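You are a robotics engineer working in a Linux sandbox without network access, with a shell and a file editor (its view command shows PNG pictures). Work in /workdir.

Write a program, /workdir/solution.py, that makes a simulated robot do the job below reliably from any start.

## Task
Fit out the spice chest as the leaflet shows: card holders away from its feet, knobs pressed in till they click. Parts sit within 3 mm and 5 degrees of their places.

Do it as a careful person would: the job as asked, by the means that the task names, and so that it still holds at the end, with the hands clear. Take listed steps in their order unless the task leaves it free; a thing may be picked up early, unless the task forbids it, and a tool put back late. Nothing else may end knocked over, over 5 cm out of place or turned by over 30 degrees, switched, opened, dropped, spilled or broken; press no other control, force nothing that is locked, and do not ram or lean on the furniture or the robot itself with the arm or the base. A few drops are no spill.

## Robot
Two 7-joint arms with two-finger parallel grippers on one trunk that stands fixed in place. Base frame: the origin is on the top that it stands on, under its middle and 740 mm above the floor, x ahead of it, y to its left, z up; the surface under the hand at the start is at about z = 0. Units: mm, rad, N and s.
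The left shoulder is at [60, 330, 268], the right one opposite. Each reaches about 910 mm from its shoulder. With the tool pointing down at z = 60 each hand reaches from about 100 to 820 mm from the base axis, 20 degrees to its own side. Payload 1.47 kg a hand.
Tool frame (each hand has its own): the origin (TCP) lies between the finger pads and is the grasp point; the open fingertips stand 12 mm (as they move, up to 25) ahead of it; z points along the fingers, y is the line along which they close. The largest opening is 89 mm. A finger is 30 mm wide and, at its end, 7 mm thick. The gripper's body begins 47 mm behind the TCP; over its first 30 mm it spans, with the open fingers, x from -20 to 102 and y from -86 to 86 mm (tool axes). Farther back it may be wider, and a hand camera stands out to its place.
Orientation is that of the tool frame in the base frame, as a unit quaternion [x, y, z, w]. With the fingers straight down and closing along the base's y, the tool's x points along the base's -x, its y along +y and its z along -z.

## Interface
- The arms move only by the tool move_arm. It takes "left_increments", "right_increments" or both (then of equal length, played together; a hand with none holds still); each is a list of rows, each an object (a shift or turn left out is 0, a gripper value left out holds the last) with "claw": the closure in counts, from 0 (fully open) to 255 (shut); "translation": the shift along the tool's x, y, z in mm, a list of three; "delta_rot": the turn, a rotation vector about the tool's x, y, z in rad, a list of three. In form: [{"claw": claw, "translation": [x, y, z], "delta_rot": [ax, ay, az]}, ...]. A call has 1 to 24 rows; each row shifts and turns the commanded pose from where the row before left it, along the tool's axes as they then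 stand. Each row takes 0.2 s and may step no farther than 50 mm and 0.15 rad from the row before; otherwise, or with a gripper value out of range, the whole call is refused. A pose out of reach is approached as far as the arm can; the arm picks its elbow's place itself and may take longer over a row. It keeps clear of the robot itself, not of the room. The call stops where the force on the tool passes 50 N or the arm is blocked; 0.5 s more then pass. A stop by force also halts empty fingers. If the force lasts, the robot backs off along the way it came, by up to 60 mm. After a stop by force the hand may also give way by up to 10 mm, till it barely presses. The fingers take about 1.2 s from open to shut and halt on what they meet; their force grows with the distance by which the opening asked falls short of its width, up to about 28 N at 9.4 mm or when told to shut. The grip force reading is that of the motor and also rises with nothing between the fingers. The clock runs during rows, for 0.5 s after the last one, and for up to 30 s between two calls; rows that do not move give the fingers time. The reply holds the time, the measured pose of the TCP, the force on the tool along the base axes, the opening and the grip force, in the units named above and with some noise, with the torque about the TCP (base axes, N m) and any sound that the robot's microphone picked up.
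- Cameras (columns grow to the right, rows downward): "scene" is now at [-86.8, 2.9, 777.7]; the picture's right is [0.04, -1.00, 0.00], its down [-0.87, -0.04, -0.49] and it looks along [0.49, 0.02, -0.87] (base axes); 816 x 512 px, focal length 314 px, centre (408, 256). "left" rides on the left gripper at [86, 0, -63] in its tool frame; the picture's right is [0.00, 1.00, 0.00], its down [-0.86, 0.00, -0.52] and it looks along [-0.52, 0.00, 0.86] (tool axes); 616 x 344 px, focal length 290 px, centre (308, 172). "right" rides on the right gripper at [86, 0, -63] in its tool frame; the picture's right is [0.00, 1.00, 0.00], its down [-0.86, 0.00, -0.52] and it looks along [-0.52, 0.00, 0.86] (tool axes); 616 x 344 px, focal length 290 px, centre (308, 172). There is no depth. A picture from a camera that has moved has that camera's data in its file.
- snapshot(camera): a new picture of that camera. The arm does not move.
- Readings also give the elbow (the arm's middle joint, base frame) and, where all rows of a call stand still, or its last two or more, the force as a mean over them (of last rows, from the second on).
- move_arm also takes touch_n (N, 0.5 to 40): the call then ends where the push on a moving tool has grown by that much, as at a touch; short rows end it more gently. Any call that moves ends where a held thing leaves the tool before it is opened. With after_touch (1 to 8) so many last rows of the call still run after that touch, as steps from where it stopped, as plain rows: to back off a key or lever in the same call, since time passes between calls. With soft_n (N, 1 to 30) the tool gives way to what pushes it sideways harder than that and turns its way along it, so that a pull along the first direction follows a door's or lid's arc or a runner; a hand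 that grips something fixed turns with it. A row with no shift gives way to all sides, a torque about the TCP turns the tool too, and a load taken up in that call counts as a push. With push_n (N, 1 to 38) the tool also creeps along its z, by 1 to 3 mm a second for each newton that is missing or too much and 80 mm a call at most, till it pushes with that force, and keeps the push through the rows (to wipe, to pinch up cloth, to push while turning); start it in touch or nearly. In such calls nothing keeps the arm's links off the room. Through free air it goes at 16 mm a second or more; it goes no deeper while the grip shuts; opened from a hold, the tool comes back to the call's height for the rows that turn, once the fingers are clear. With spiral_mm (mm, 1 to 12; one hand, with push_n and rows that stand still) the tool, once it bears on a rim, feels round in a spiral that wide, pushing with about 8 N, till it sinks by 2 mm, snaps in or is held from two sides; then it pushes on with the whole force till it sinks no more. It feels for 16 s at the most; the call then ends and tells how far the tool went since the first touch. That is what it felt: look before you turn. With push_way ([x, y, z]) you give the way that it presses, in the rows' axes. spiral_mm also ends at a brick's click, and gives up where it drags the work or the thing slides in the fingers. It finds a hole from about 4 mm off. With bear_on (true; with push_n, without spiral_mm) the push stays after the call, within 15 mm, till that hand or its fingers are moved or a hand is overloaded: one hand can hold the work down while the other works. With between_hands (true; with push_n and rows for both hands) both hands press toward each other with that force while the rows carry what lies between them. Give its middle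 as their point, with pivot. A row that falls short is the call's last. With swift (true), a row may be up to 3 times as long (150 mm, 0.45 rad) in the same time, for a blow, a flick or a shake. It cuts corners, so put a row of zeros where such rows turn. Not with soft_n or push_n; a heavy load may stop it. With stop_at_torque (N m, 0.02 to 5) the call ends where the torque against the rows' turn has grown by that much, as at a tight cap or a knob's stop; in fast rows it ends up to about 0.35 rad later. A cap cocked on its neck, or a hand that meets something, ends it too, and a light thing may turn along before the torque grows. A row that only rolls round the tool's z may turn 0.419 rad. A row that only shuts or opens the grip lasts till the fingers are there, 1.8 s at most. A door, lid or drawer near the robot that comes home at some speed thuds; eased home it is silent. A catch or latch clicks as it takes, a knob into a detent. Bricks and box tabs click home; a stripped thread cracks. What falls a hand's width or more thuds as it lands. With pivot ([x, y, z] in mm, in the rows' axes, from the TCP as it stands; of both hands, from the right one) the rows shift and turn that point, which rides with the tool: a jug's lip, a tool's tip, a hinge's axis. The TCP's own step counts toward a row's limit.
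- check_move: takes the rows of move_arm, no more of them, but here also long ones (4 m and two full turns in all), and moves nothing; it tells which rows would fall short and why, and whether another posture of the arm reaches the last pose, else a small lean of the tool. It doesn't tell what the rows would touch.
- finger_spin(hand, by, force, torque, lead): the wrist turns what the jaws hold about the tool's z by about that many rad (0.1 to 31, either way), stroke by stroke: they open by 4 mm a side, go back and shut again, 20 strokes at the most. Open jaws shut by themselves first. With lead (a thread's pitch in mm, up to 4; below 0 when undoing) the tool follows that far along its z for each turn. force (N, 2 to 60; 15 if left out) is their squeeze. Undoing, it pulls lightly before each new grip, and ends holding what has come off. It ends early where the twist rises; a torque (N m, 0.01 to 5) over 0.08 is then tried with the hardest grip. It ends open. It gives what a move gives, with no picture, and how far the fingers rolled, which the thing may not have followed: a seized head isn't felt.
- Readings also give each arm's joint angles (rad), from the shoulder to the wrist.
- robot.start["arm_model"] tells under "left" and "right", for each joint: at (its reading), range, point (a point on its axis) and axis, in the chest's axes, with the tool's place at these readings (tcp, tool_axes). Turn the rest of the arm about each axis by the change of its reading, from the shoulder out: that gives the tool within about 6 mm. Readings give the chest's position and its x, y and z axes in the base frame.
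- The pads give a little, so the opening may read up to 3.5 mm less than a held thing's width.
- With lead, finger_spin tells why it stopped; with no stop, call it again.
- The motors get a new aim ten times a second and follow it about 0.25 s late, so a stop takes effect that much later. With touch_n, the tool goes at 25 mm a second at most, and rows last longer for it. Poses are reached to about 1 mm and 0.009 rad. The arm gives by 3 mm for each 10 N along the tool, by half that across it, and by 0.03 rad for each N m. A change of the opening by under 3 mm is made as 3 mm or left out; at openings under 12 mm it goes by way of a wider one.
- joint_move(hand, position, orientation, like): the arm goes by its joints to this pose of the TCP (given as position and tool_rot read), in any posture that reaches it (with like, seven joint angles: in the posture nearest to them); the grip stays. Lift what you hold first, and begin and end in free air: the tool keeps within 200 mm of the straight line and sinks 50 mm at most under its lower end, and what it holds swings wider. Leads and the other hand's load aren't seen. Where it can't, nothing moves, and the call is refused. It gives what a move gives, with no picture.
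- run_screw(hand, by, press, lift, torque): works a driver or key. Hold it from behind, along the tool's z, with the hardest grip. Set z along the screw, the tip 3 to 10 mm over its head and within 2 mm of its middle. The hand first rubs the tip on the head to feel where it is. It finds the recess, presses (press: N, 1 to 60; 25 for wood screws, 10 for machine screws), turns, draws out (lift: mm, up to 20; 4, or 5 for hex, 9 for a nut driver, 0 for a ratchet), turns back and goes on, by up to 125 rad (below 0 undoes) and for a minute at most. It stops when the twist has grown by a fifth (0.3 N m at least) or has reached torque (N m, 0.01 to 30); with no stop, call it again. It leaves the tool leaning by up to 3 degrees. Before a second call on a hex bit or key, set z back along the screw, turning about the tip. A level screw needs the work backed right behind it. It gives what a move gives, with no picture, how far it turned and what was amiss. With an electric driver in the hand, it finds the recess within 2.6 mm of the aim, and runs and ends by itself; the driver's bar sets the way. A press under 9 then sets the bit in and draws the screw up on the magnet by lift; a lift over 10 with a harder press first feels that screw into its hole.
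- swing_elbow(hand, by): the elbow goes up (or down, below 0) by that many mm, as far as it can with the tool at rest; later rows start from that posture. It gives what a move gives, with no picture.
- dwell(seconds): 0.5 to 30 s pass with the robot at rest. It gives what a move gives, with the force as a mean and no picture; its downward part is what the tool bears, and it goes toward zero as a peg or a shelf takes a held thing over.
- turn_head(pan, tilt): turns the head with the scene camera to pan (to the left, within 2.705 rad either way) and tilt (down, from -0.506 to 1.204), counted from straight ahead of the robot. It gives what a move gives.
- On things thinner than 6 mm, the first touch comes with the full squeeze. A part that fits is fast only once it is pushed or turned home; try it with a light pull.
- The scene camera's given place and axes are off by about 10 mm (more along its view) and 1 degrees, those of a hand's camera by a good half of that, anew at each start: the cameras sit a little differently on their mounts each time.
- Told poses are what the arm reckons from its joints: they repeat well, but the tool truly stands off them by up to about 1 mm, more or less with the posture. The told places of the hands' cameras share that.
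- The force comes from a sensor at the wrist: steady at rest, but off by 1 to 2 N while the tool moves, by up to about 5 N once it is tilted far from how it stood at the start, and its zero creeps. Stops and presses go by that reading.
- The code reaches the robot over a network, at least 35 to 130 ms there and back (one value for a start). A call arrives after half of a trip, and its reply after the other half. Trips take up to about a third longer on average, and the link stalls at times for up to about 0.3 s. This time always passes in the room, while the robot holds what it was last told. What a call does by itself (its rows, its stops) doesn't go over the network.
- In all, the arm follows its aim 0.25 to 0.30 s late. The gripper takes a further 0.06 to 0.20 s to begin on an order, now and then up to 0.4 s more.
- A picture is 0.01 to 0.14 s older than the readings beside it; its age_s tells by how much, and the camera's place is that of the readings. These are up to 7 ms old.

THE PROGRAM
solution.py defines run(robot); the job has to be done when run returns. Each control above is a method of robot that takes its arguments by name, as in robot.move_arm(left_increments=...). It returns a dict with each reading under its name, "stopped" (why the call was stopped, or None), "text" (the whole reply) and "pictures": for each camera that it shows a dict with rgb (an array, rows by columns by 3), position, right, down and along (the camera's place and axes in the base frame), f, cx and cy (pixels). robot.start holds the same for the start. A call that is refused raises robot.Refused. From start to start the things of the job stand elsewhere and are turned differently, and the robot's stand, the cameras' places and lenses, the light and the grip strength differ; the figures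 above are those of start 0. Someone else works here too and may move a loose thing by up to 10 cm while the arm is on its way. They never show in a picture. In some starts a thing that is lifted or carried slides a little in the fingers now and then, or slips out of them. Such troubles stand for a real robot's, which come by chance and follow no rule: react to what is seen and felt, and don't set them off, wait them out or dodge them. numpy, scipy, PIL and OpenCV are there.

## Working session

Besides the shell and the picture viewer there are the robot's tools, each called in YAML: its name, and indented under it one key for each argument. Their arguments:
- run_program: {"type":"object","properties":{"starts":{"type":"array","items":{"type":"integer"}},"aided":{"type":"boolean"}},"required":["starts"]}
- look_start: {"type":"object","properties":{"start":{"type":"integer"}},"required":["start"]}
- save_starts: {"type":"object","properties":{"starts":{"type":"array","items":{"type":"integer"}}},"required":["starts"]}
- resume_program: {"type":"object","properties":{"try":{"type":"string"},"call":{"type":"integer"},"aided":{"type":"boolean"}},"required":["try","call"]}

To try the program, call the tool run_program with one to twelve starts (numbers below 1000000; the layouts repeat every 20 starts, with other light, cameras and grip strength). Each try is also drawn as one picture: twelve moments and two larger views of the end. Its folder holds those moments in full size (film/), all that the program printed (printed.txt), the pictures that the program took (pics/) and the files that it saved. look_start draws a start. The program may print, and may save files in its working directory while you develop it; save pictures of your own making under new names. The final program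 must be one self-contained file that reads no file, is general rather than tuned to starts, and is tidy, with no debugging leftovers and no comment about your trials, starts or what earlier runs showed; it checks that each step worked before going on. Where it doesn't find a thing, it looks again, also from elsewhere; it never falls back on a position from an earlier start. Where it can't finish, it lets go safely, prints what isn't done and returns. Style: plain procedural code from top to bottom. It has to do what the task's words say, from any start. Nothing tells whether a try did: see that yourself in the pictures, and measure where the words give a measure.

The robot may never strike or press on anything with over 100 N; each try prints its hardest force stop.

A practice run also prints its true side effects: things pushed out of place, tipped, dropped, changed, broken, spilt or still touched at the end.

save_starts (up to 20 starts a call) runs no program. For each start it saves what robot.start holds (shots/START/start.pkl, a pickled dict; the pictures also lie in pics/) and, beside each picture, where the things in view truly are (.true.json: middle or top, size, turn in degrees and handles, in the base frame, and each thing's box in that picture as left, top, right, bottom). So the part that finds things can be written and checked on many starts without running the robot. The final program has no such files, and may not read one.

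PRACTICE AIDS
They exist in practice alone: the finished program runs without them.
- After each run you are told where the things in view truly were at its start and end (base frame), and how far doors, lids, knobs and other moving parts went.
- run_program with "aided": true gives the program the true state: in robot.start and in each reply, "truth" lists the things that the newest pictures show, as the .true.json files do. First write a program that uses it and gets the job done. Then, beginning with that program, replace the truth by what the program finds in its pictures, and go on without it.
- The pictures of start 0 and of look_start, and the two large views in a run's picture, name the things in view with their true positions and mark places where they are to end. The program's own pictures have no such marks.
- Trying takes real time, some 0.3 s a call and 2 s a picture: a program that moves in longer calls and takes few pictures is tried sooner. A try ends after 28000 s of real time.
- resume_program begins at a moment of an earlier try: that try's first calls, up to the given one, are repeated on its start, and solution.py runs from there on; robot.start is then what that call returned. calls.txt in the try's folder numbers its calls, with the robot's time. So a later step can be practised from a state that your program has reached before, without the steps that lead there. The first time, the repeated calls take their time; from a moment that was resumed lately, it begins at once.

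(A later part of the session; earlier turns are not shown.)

View /workdir/pics/a.png

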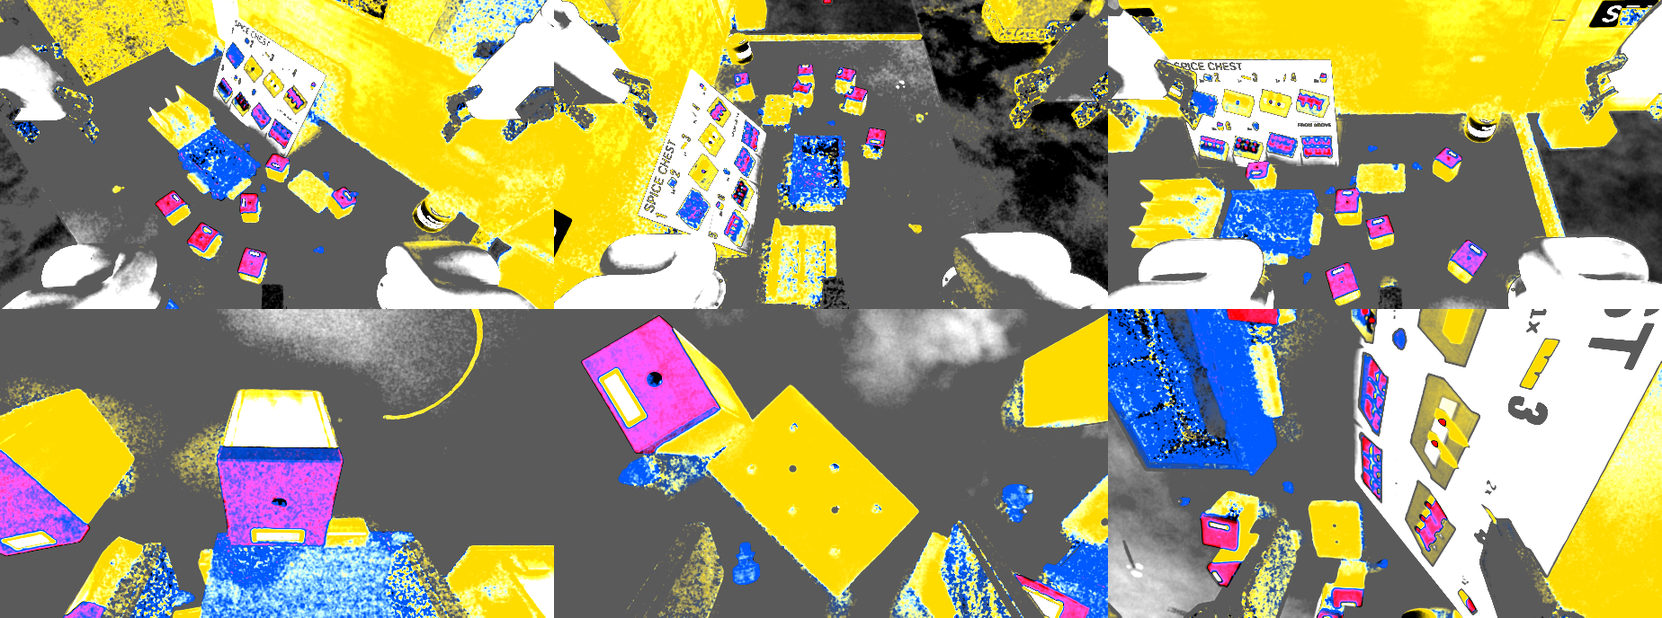

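```bash
cd /workdir && ls . src dev && cat src/1_base.py
```

```text
.:
dev
pics
runs
shots
solution.py
src
start0

dev:
base0.py
build.py
c1.py
debug.py
dims.py
m1.py
m2.pkl
m2.py
m3.py
m4.py
m5.py
mont.py
off.py
t1.py
t2.py
t3.py
vis0.py
x0.py
x1.py

src:
1_base.py
2_world.py
3_motion.py
4_vision.py
5_finding.py
"""Fits out the spice chest: long divider, short dividers, deep drawers, shallow drawers, knobs.

Poses are 4 x 4 matrices in mm. Every part is measured by fitting its model to pictures: where it
lies, again in the fingers, and once more in its place.
"""
import functools
import itertools

import cv2
import numpy as np
from scipy.spatial.transform import Rotation

HANDS = ("left", "right")
UP = np.array([0.0, 0.0, 1.0])


class Trouble(Exception):
    """A step did not work out."""


# ---------------------------------------------------------------- poses

def shift(x=0.0, y=0.0, z=0.0):
    T = np.eye(4)
    T[:3, 3] = x, y, z
    return T


def twist(step):
    """The pose for three shifts and a rotation vector."""
    T = shift(*step[:3])
    T[:3, :3] = Rotation.from_rotvec(step[3:]).as_matrix()
    return T


def turn(axis, degrees):
    T = np.eye(4)
    i, j = {"x": (1, 2), "y": (2, 0), "z": (0, 1)}[axis]
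    T[i, i] = T[j, j] = np.cos(np.radians(degrees))
    T[j, i] = np.sin(np.radians(degrees))
    T[i, j] = -T[j, i]
    return T


def inv(T):
    return np.linalg.inv(T)


def apply(T, points):
    return np.asarray(points, float) @ np.swapaxes(T[..., :3, :3], -1, -2) + (
        T[:3, 3] if T.ndim == 2 else T[..., None, :3, 3])


def unit(v):
    v = np.asarray(v, float)
    return v / np.maximum(np.linalg.norm(v, axis=-1, keepdims=True), 1e-9)


def rotation_vector(T):
    return Rotation.from_matrix(T[..., :3, :3]).as_rotvec()


def heading(T):
    return np.degrees(np.arctan2(T[1, 0], T[0, 0]))


def apart(A, B):
    """The distance in mm and the angle in degrees between two poses."""
    return np.linalg.norm(A[:3, 3] - B[:3, 3]), np.degrees(np.linalg.norm(rotation_vector(inv(A) @ B)))


def frame_along(origin, z):
    """A pose at origin whose z axis is z."""
    T = shift(*origin)
    z = unit(z)
    x = unit(np.cross(np.eye(3)[np.argmin(np.abs(z))], z))
    T[:3, :3] = np.column_stack([x, np.cross(z, x), z])
    return T


def raised(T, height):
    return shift(z=height) @ T


DOWN = turn("x", 180)


# ---------------------------------------------------------------- the arms

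def arm_chain(model, trunk):
    """The fixed transforms between an arm's joints, from the robot's own description."""
    frames = [trunk @ frame_along(p, a) for p, a in zip(model["point"], model["axis"])]
    tool = shift(*model["tcp"])
    tool[:3, :3] = Rotation.from_matrix(np.transpose(model["tool_axes"])).as_matrix()
    frames.append(trunk @ tool)
    links = [frames[0]] + [inv(a) @ b for a, b in zip(frames, frames[1:])]
    return {"links": links, "at": np.array(model["at"]), "range": np.array(model["range"]),
            "side": np.sign(frames[0][2, 2]), "shoulder": frames[1][:3, 3]}


def forward(arm, q):
    """Tool poses, joint points and joint axes for rows of joint angles."""
    q = np.atleast_2d(q) - arm["at"]
    T = np.tile(arm["links"][0], (len(q), 1, 1))
    points, axes = np.empty((2, len(q), 7, 3))
    for i in range(7):
        points[:, i], axes[:, i] = T[:, :3, 3], T[:, :3, 2]
        c, s = np.cos(q[:, i, None]), np.sin(q[:, i, None])
        T[:, :, 0], T[:, :, 1] = c * T[:, :, 0] + s * T[:, :, 1], c * T[:, :, 1] - s * T[:, :, 0]
        T = T @ arm["links"][i + 1]
    return T, points, axes


def inverse(arm, goals, seeds, swivel=1.0, steps=30):
    """Joint angles near the seeds that reach the goals, and which of them do so clear of the limits."""
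    q = np.array(seeds, float)
    low, high = arm["range"][:, 0] + 0.1, arm["range"][:, 1] - 0.1
    low[3] = 0.62
    ease = np.array([1, 1, swivel, 1, 1, 1, 1.0])
    todo = np.arange(len(q))
    for _ in range(steps):
        T, points, axes = forward(arm, q[todo])
        error = np.hstack([(goals[todo, :3, 3] - T[:, :3, 3]) / 300,
                           rotation_vector(goals[todo, :3, :3] @ T[:, :3, :3].transpose(0, 2, 1))])
        off = np.abs(error).max(1) > 5e-4
        todo = todo[off]
        if not len(todo):
            break
        J = np.concatenate([np.cross(axes[off], T[off, None, :3, 3] - points[off]) / 300, axes[off]], 2) * ease[:, None]
        step = ease * (J @ np.linalg.solve(J.transpose(0, 2, 1) @ J + 1e-3 * np.eye(6), error[off, :, None]))[..., 0]
        q[todo] += step * np.minimum(1, 0.5 / np.abs(step[:, :6]).max(1, keepdims=True).clip(1e-9))
        q[:, :6] = np.clip(q[:, :6], low[:6], high[:6])
    good = np.ones(len(q), bool)
    good[todo] = False
    if swivel < 1:
        q[:, 6] = (q[:, 6] + np.pi) % (2 * np.pi) - np.pi
    return q, good & (q[:, 6] > low[6]) & (q[:, 6] < high[6])


def postures(arm, goals, swivel):
    """Elbow-up postures for the goals, with the upper arm rolled by about swivel."""
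    wrist = goals[:, :3, 3] - 240 * goals[:, :3, 2] - arm["shoulder"]
    seeds = np.tile([0.0, 0.2, swivel, 1.8, 0.0, 1.3, 0.0], (len(goals), 1))
    seeds[:, 0] = arm["side"] * np.arctan2(wrist[:, 1], wrist[:, 0]) - 0.8 * swivel
    T = forward(arm, seeds)[0]
    local = T[:, :3, :3].transpose(0, 2, 1) @ goals[:, :3, :3]
    seeds[:, 6] = arm["side"] * np.arctan2(local[:, 1, 0] - local[:, 0, 1], local[:, 0, 0] + local[:, 1, 1])
    return inverse(arm, goals, seeds, swivel=0.05)


# Balls that cover an arm: joint point, (axis, distance along it) twice, radius.
ARM_BALLS = [(1, 1, 0, 2, 0, 50), (1, 1, 40, 2, 0, 50), (1, 1, 78, 2, 0, 52), (1, 1, 78, 2, 50, 52),
             (1, 1, 78, 2, 100, 52), (1, 1, 40, 2, 105, 50), (1, 1, 0, 2, 120, 48), (1, 1, 0, 2, 170, 47),
             (1, 1, 0, 2, 215, 47), (1, 1, 20, 2, 260, 50), (3, 3, 25, 2, 0, 47), (3, 3, -25, 2, 0, 45),
             (3, 3, -72, 2, 0, 45), (4, 3, -72, 4, -300, 45), (4, 3, -30, 4, -270, 47), (4, 3, 0, 4, -255, 45),
             (4, 3, 0, 4, -210, 44), (4, 3, 0, 4, -165, 44), (4, 5, -35, 4, -115, 40), (4, 5, -62, 4, -60, 38),
             (5, 5, -55, 6, 0, 42), (5, 5, -5, 6, 0, 46), (6, 5, 0, 6, -105, 48), (6, 5, 0, 6, -55, 46),
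             (6, 5, 0, 6, -5, 44)]


def arm_balls(arm, q):
    """Tool poses and the balls (x, y, z, radius) round the arm's links."""
    T, points, axes = forward(arm, q)
    axes = axes * arm["side"]
    balls = np.empty((len(T), len(ARM_BALLS), 4))
    for k, (joint, a, along_a, b, along_b, radius) in enumerate(ARM_BALLS):
        balls[:, k, :3] = points[:, joint] + along_a * axes[:, a] + along_b * axes[:, b]
        balls[:, k, 3] = radius
    return T, balls


def tip_reach(width):
    """How far the fingertips stand ahead of the TCP: they swing on 55 mm links."""
    return np.sqrt(55.0 ** 2 - (width / 2 - 8.9) ** 2) - 30.0


def hand_balls(width):
    """The balls round the gripper at an opening, in tool axes."""
    tip, half = tip_reach(width), width / 2
    balls = []
    for s in (-1, 1):
        balls += [(x, s * (half + 3.5), tip - z, 3.5) for x in (-12.5, -6, 0, 6, 12.5) for z in (3.5, 10)]
        balls += [(x, s * (half + 6.5), tip - z, 7) for x in (-10, 0, 10) for z in (19, 29, 39)]
        balls += [(x, s * (half + 10), tip - 50, 11) for x in (-8, 8)]
        balls += [(0, s * (half + 24), tip - 62, 13), (0, s * (half + 35), tip - 76, 14)]
        balls += [(x, s * y, -57, 13) for x in (-16, 16) for y in (14, 40)]
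        balls += [(0, s * 22, z, 37) for z in (-85, -120)]
    balls += [(-46, 0, -95, 22), (-46, 0, -115, 22), (0, 0, -150, 42), (94, 0, -79, 22), (72, 0, -96, 12),
              (52, 0, -110, 12)]
    return np.array(balls, float)


def carried(T, balls):
    """Balls given in tool axes, at tool poses T."""
    radii = np.broadcast_to(balls[:, 3:], (len(T), len(balls), 1))
    return np.concatenate([apply(T, balls[:, :3]), radii], 2)
```

```bash
cd /workdir && cat src/2_world.py src/3_motion.py
```

```text
# ---------------------------------------------------------------- the things

RIM = 80.0
HEIGHT = 74.0
COLUMNS = (-60.0, 0.0, 60.0)
ROWS = {"deep drawer": -23.0, "shallow drawer": 37.0}
DEPTHS = {"deep drawer": 61.0, "shallow drawer": 45.0}
HOLE = -4.0   # where a drawer's knob goes, from the middle of its front toward the card holder
DIVIDERS = ("long divider", "short divider")
DRAWERS = tuple(ROWS)
# The knob's outline from its tip to its crown: height above the shoulder it seats on, and radius.
KNOB = np.array([(-8, 0), (-8, 2.3), (-6.2, 3.8), (0, 3.8), (0, 7), (1.7, 7), (3.8, 5), (6.8, 5), (9.8, 9.5),
                 (18.3, 9.5), (21, 5.5), (22, 0)], float)
KNOB_HEAD = 14.0
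RACK_SLOTS = (-65.0, 0.0, 65.0)
BLOCK_HOLES = [(x, y, 18.0) for x in (-42, 0, 42) for y in (-21, 21)]


def drawer_boxes(depth):
    y = depth / 2
    return [(-26.5, 26.5, -y, y, -10, 0, "red"), (-26.25, 26.25, 0.25 - y, y - 2.5, -HEIGHT, -10, "wood")]


def chest_boxes():
    boxes = [(-98, 98, -65, 71, 0, 6), (-98, 98, -65, -57.5, 0, RIM), (-98, 98, 63.5, 71, 0, RIM),
             (-98, -90.5, -65, 71, 0, RIM), (90.5, 98, -65, 71, 0, RIM)]
    for x0, x1 in ((-91, -33.5), (-26.5, 26.5), (33.5, 91)):
        boxes += [(x0, x1, -58, -54, 0, RIM), (x0, x1, 60, 64, 0, RIM)]
    for y0, y1 in ((-58, 7.5), (14.5, 64)):
        boxes += [(-91, -87, y0, y1, 0, RIM), (87, 91, y0, y1, 0, RIM)]
    return [box + ("dark",) for box in boxes]


# Each thing as boxes (x from, to, y from, to, z from, to, colour). The origin of a divider or a drawer is the
# middle of its top. The chest's y runs away from its feet, a drawer's y toward its card holder.
SHAPES = {
    "chest": chest_boxes(),
    "long divider": [(-90, 90, -2.8, 2.8, -HEIGHT, -37, "wood")] + [
        (x0, x1, -2.8, 2.8, -38, 0, "wood") for x0, x1 in ((-90, -33.4), (-26.6, 26.6), (33.4, 90))],
    "short divider": [(-60, 60, -2.8, 2.8, -37, 0, "wood")] + [
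        (x0, x1, -2.8, 2.8, -HEIGHT, -36, "wood") for x0, x1 in ((-60, 4.6), (11.4, 60))],
    "deep drawer": drawer_boxes(DEPTHS["deep drawer"]),
    "shallow drawer": drawer_boxes(DEPTHS["shallow drawer"]),
    "knob": [(-7.5, 7.5, -7.5, 7.5, 0, 21, "dark"), (-3, 3, -3, 3, -7, 0, "dark")],
    "rack": [(-99, 99, -85, 85, 0, 6, "wood")],
    "full rack": [(-99, 99, -85, 85, 0, 6, "wood")] + [(-60, 60, y - 3, y + 3, 5, RIM, "wood") for y in RACK_SLOTS],
    "block": [(-65, 65, -42, 42, 0, 18, "wood")],
    "leaflet": [(-220, 220, 0, 300, -3, 0, "white")],
    "back board": [(-730, 730, 0, 18, 0, 385, "wood")],
}
BORES = {"block": [(*hole, 4.5) for hole in BLOCK_HOLES], **{kind: [(0, HOLE, 0, 4.1)] for kind in DRAWERS}}
# What else belongs to a thing: the chest's top board, feet and cleats, the rack's posts, the leaflet's prop.
BULK = {
    "chest": [(-105, 105, 71, 79, 0, 84), (-83, -58, -79, -65, 0, 78), (58, 83, -79, -65, 0, 78),
              (-116, -98, -42, 42, 0, 22), (98, 116, -42, 42, 0, 22), (-42, 42, -83, -65, 0, 22), (-42, 42, 79, 97, 0, 22)],
    "rack": [(x - 12, x + 12, y + s - 5, y + s + 5, 0, 26) for x in (-43, 43) for y in RACK_SLOTS for s in (-9, 9)],
    "leaflet": [(-220, 220, 0, 300, -170, -3)],
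    "back board": [(-2000, 2000, 1, 18, 0, 400)],
}

S = {}        # the robot, its latest readings, its arms and what is known about its cameras
THINGS = []   # each with its kind and pose; a held one also with its hand and its pose in that hand


def new_thing(kind, pose):
    THINGS.append({"kind": kind, "pose": pose, "hand": None, "done": False})
    return THINGS[-1]


def of_kind(*kinds):
    return [thing for thing in THINGS if thing["kind"] in kinds]


def solid(pose, box, radius=0.0):
    """A box with rounded edges: the way into its axes, half its size, and the radius."""
    low, high = np.array(box[0:6:2], float), np.array(box[1:6:2], float)
    return inv(pose @ shift(*(low + high) / 2)), (high - low) / 2, radius


def solids_of(kind, pose):
    return [solid(pose, box) for box in SHAPES[kind] + BULK.get(kind, [])]


def robot_balls(hand):
    """A few balls round an arm and its hand as they stand."""
    T, balls = arm_balls(S["arms"][hand], joints(hand))
    gripper = np.array([(0, -45, -15, 35), (0, 45, -15, 35), (0, 0, -85, 70), (0, 0, -150, 45), (90, 0, -80, 30.0)])
    return np.vstack([balls[0], carried(T, gripper)[0]])


def obstacles(hand, without=None):
    """All that this hand's arm must not touch."""
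    solids = [solid(np.eye(4), (-150, 25, -15, 15, 0, 800), 20)]
    solids += [solid(shift(*arm["shoulder"][:2]), (0, 0, 0, 0, 0, 110), 68) for arm in S["arms"].values()]
    for thing in THINGS:
        if thing is not without and thing["hand"] != hand:
            solids += solids_of(thing["kind"], thing["pose"])
    return solids + [solid(shift(*ball[:3]), (0,) * 6, ball[3] + 15) for ball in robot_balls(HANDS[hand == "left"])]


def clearance(balls, solids, enough=60.0):
    """For each row of balls, the smallest gap to the table and the solids, up to enough."""
    gap = np.minimum((balls[..., 2] - balls[..., 3]).min(1), enough)
    middle = balls[..., :3].mean(1)
    extent = (np.linalg.norm(balls[..., :3] - middle[:, None], axis=2) + balls[..., 3]).max(1)
    for into, half, radius in solids:
        rough = np.linalg.norm(np.maximum(np.abs(apply(into, middle)) - half, 0), axis=1) - radius - extent
        near = np.flatnonzero(rough < gap)
        if len(near):
            outside = np.maximum(np.abs(apply(into, balls[near, :, :3])) - half, 0)
            gap[near] = np.minimum(gap[near], (np.linalg.norm(outside, axis=2) - radius - balls[near, :, 3]).min(1))
    return gap


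def part_balls(kind, pose):
    """Small balls spread through a part."""
    balls = []
    for box in SHAPES[kind]:
        steps = [np.linspace(a + 2.9, b - 2.9, int((b - a) / 22) + 2) for a, b in zip(box[0:6:2], box[1:6:2])]
        balls += itertools.product(*steps, [2.9])
    return carried(pose[None], np.array(balls))[0]


# ---------------------------------------------------------------- moving

PARKED = np.array([0.0, -0.9, 0.0, 2.1, 0.0, 1.94, 0.0])
OPEN = 88.7


class Lost(Trouble):
    """The held part has left the fingers."""


def order(control, **arguments):
    """Calls a control and keeps its readings."""
    reply = getattr(S["robot"], control)(**arguments)
    S["reply"] = reply
    for thing in THINGS:
        if thing["hand"]:
            thing["pose"] = tool(thing["hand"]) @ thing["held"]
    if reply["stopped"]: log("   stop:", reply["stopped"][:110]) #D
    return reply


def tool(hand):
    T = shift(*S["reply"][hand + "_position"])
    T[:3, :3] = Rotation.from_quat(S["reply"][hand + "_tool_rot"]).as_matrix()
    return T


def joints(hand):
    return np.array(S["reply"][hand + "_joint angles"])


def opening(hand):
    return S["reply"][hand + "_grip_width"]


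def force(hand):
    return np.array(S["reply"].get(hand + "_mean force", S["reply"][hand + "_contact_force"]))


def load_of(hand):
    return next((thing for thing in THINGS if thing["hand"] == hand), None)


def check_load(hand):
    thing = load_of(hand)
    if thing and ("left the tool" in (S["reply"]["stopped"] or "") or opening(hand) < 2):
        thing["hand"] = None
        raise Lost(f"the {thing['kind']} slipped out of the fingers")


def between(A, B, pace=45.0):
    """Poses on the straight way from A to B, each no more than one row from the last."""
    spin = rotation_vector(inv(A) @ B)
    count = int(max(apart(A, B)[0] / pace, np.linalg.norm(spin) / 0.14)) + 1
    way = []
    for share in np.arange(1, count + 1) / count:
        way.append(A @ twist(np.r_[0, 0, 0, spin * share]))
        way[-1][:3, 3] = A[:3, 3] + (B - A)[:3, 3] * share
    return way


def glide(hand, *poses, pace=30.0, rest=0, **options):
    """Moves the tool straight through the poses. Gives the reason why it stopped short, if it did."""
    way = [S["aim"][hand]]
    for pose in poses:
        way += between(way[-1], pose, pace)
    steps = [inv(a) @ b for a, b in zip(way, way[1:])] + [np.eye(4)] * rest
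    rows = [{"translation": step[:3, 3].tolist(), "delta_rot": rotation_vector(step).tolist()} for step in steps]
    for first in range(0, len(rows), 24):
        stopped = order("move_arm", **{hand + "_increments": rows[first:first + 24]}, **options)["stopped"]
        S["aim"][hand] = tool(hand) if stopped or "soft_n" in options else way[-1]
        check_load(hand)
        if stopped:
            return stopped
    return None


def set_fingers(hand, width):
    claw = int(np.clip(round((OPEN - width) / 0.349), 0, 255))
    order("move_arm", **{hand + "_increments": [{"claw": claw}]})


def arm_gap(hand, q, solids):
    return clearance(arm_balls(S["arms"][hand], q)[1], solids)


def reach(hand, goals, solids):
    """The best posture for each tool pose and its cost, which is infinite where there is none."""
    arm = S["arms"][hand]
    best, costs = np.zeros((len(goals), 7)), np.full(len(goals), np.inf)
    for swivel in (0.0, 0.5, -0.5, 1.0, -1.0):
        todo = np.flatnonzero(costs > abs(swivel) + 0.3)
        if not len(todo):
            break
        q, good = postures(arm, goals[todo], swivel)
        todo, q = todo[good], q[good]
        if len(todo):
            gap = arm_gap(hand, q, solids)
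            spare = np.minimum(q - arm["range"][:, 0], arm["range"][:, 1] - q).min(1)
            cost = (abs(swivel) + np.where(gap > 12, 2 * (1 - gap / 60) ** 2, np.inf) + 6 * np.maximum(0.4 - spare, 0)
                    + 4 * np.maximum(0.95 - q[:, 3], 0) + 3 * np.maximum(0.4 - np.abs(q[:, 5]), 0))
            better = cost < costs[todo]
            best[todo[better]], costs[todo[better]] = q[better], cost[better]
    return best, costs


def route(hand, goal):
    """Postures that lead to the goal posture with the arm, the hand and its load clear of everything."""
    arm, solids, start = S["arms"][hand], obstacles(hand), joints(hand)
    balls, load = hand_balls(opening(hand)), load_of(hand)
    if load:
        balls = np.vstack([balls, part_balls(load["kind"], load["held"])])

    def gaps(q):
        T, links = arm_balls(arm, q)
        return np.minimum(clearance(links, solids, 40), clearance(carried(T, balls), solids, 40))

    def free(a, b):
        q = np.linspace(a, b, int(np.abs((b - a) * [1, 1, 1, 1, 0.5, 0.5, 0.3]).max() / 0.03) + 3)
        need = np.minimum(*[least + 60 * np.abs(q - end)[:, :4].max(1) for end, least in zip((start, goal), ends)])
        return all((gaps(q[part]) >= np.minimum(need[part], 30)).all() for part in (slice(3, None, 7), slice(None))
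                   if len(q[part]))

    ends = np.minimum(gaps(np.array([start, goal])) - 3, 20)
    if free(start, goal):
        return [start, goal]
    chance = np.random.default_rng(0)
    for spread in (0.25, 0.5, 0.9):
        vias = start + (goal - start) * chance.random((300, 1)) + chance.normal(0, spread, (300, 7)) * [1, 1, 1, 1, .5, .5, .3]
        vias = vias[((vias > arm["range"][:, 0] + 0.15) & (vias < arm["range"][:, 1] - 0.15)).all(1)]
        T = forward(arm, vias)[0]
        vias = vias[(vias[:, 3] > 0.8) & (vias[:, 3] < 2.7) & (T[:, 2, 2] < -0.3) & (gaps(vias) >= 40)]
        vias = vias[np.argsort(np.linalg.norm(vias - start, axis=1) + np.linalg.norm(vias - goal, axis=1))][:30]
        outward = [via for via in vias if free(start, via)]
        for via in outward:
            if free(via, goal):
                return [start, via, goal]
        for second in [via for via in vias if free(via, goal)][:6]:
            for first in outward[:6]:
                if free(first, second):
                    return [start, first, second, goal]
    raise Trouble("no free way for the arm")


def legs(arm, a, b):
    """Splits a swing until the tool keeps close to the straight line in each piece."""
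    path = forward(arm, np.linspace(a, b, 9))[0][:, :3, 3]
    bow = path - np.linspace(path[0], path[-1], 9)
    if np.abs(b - a)[:6].max() < 1.2 and abs(b - a)[6] < 2.8 and np.abs(bow).max() < 80 and bow[:, 2].min() > -25:
        return [b]
    return legs(arm, a, (a + b) / 2) + legs(arm, (a + b) / 2, b)


def travel(hand, goal, pose=None):
    """Swings the arm to a posture; pose is the exact tool pose that it stands for."""
    arm, other = S["arms"][hand], HANDS[hand == "left"]
    for _ in range(4):
        way = route(hand, goal)
        stops = [q for a, b in zip(way, way[1:]) for q in legs(arm, a, b)]
        for q in stops:
            T = pose if pose is not None and q is stops[-1] else forward(arm, q)[0][0]
            try:
                stopped = order("joint_move", hand=hand, position=T[:3, 3].tolist(), like=q.tolist(),
                                orientation=Rotation.from_matrix(T[:3, :3]).as_quat().tolist())["stopped"]
            except S["robot"].Refused as refusal:
                log("   refused", str(refusal)[:200], q) #D
                raise Trouble(f"the {hand} arm cannot swing there") from refusal
            S["aim"][hand] = tool(hand) if stopped else T
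            check_load(hand)
            if np.abs(joints(hand) - q).max() > 0.05: log("   posture off", joints(hand) - q, q) #D
            if stopped:
                raise Trouble(f"the {hand} arm met something")
            if np.abs(joints(hand) - q).max() > 0.2:
                break
        else:
            return
    raise Trouble(f"the {hand} arm does not take the posture")


def go(hand, pose):
    """Brings the tool to a pose by a free way."""
    q, cost = reach(hand, pose[None], obstacles(hand))
    if not np.isfinite(cost[0]):
        raise Trouble("out of reach")
    travel(hand, q[0], pose)


def park(hand):
    if np.abs(joints(hand) - PARKED).max() > 0.15:
        travel(hand, PARKED)
```

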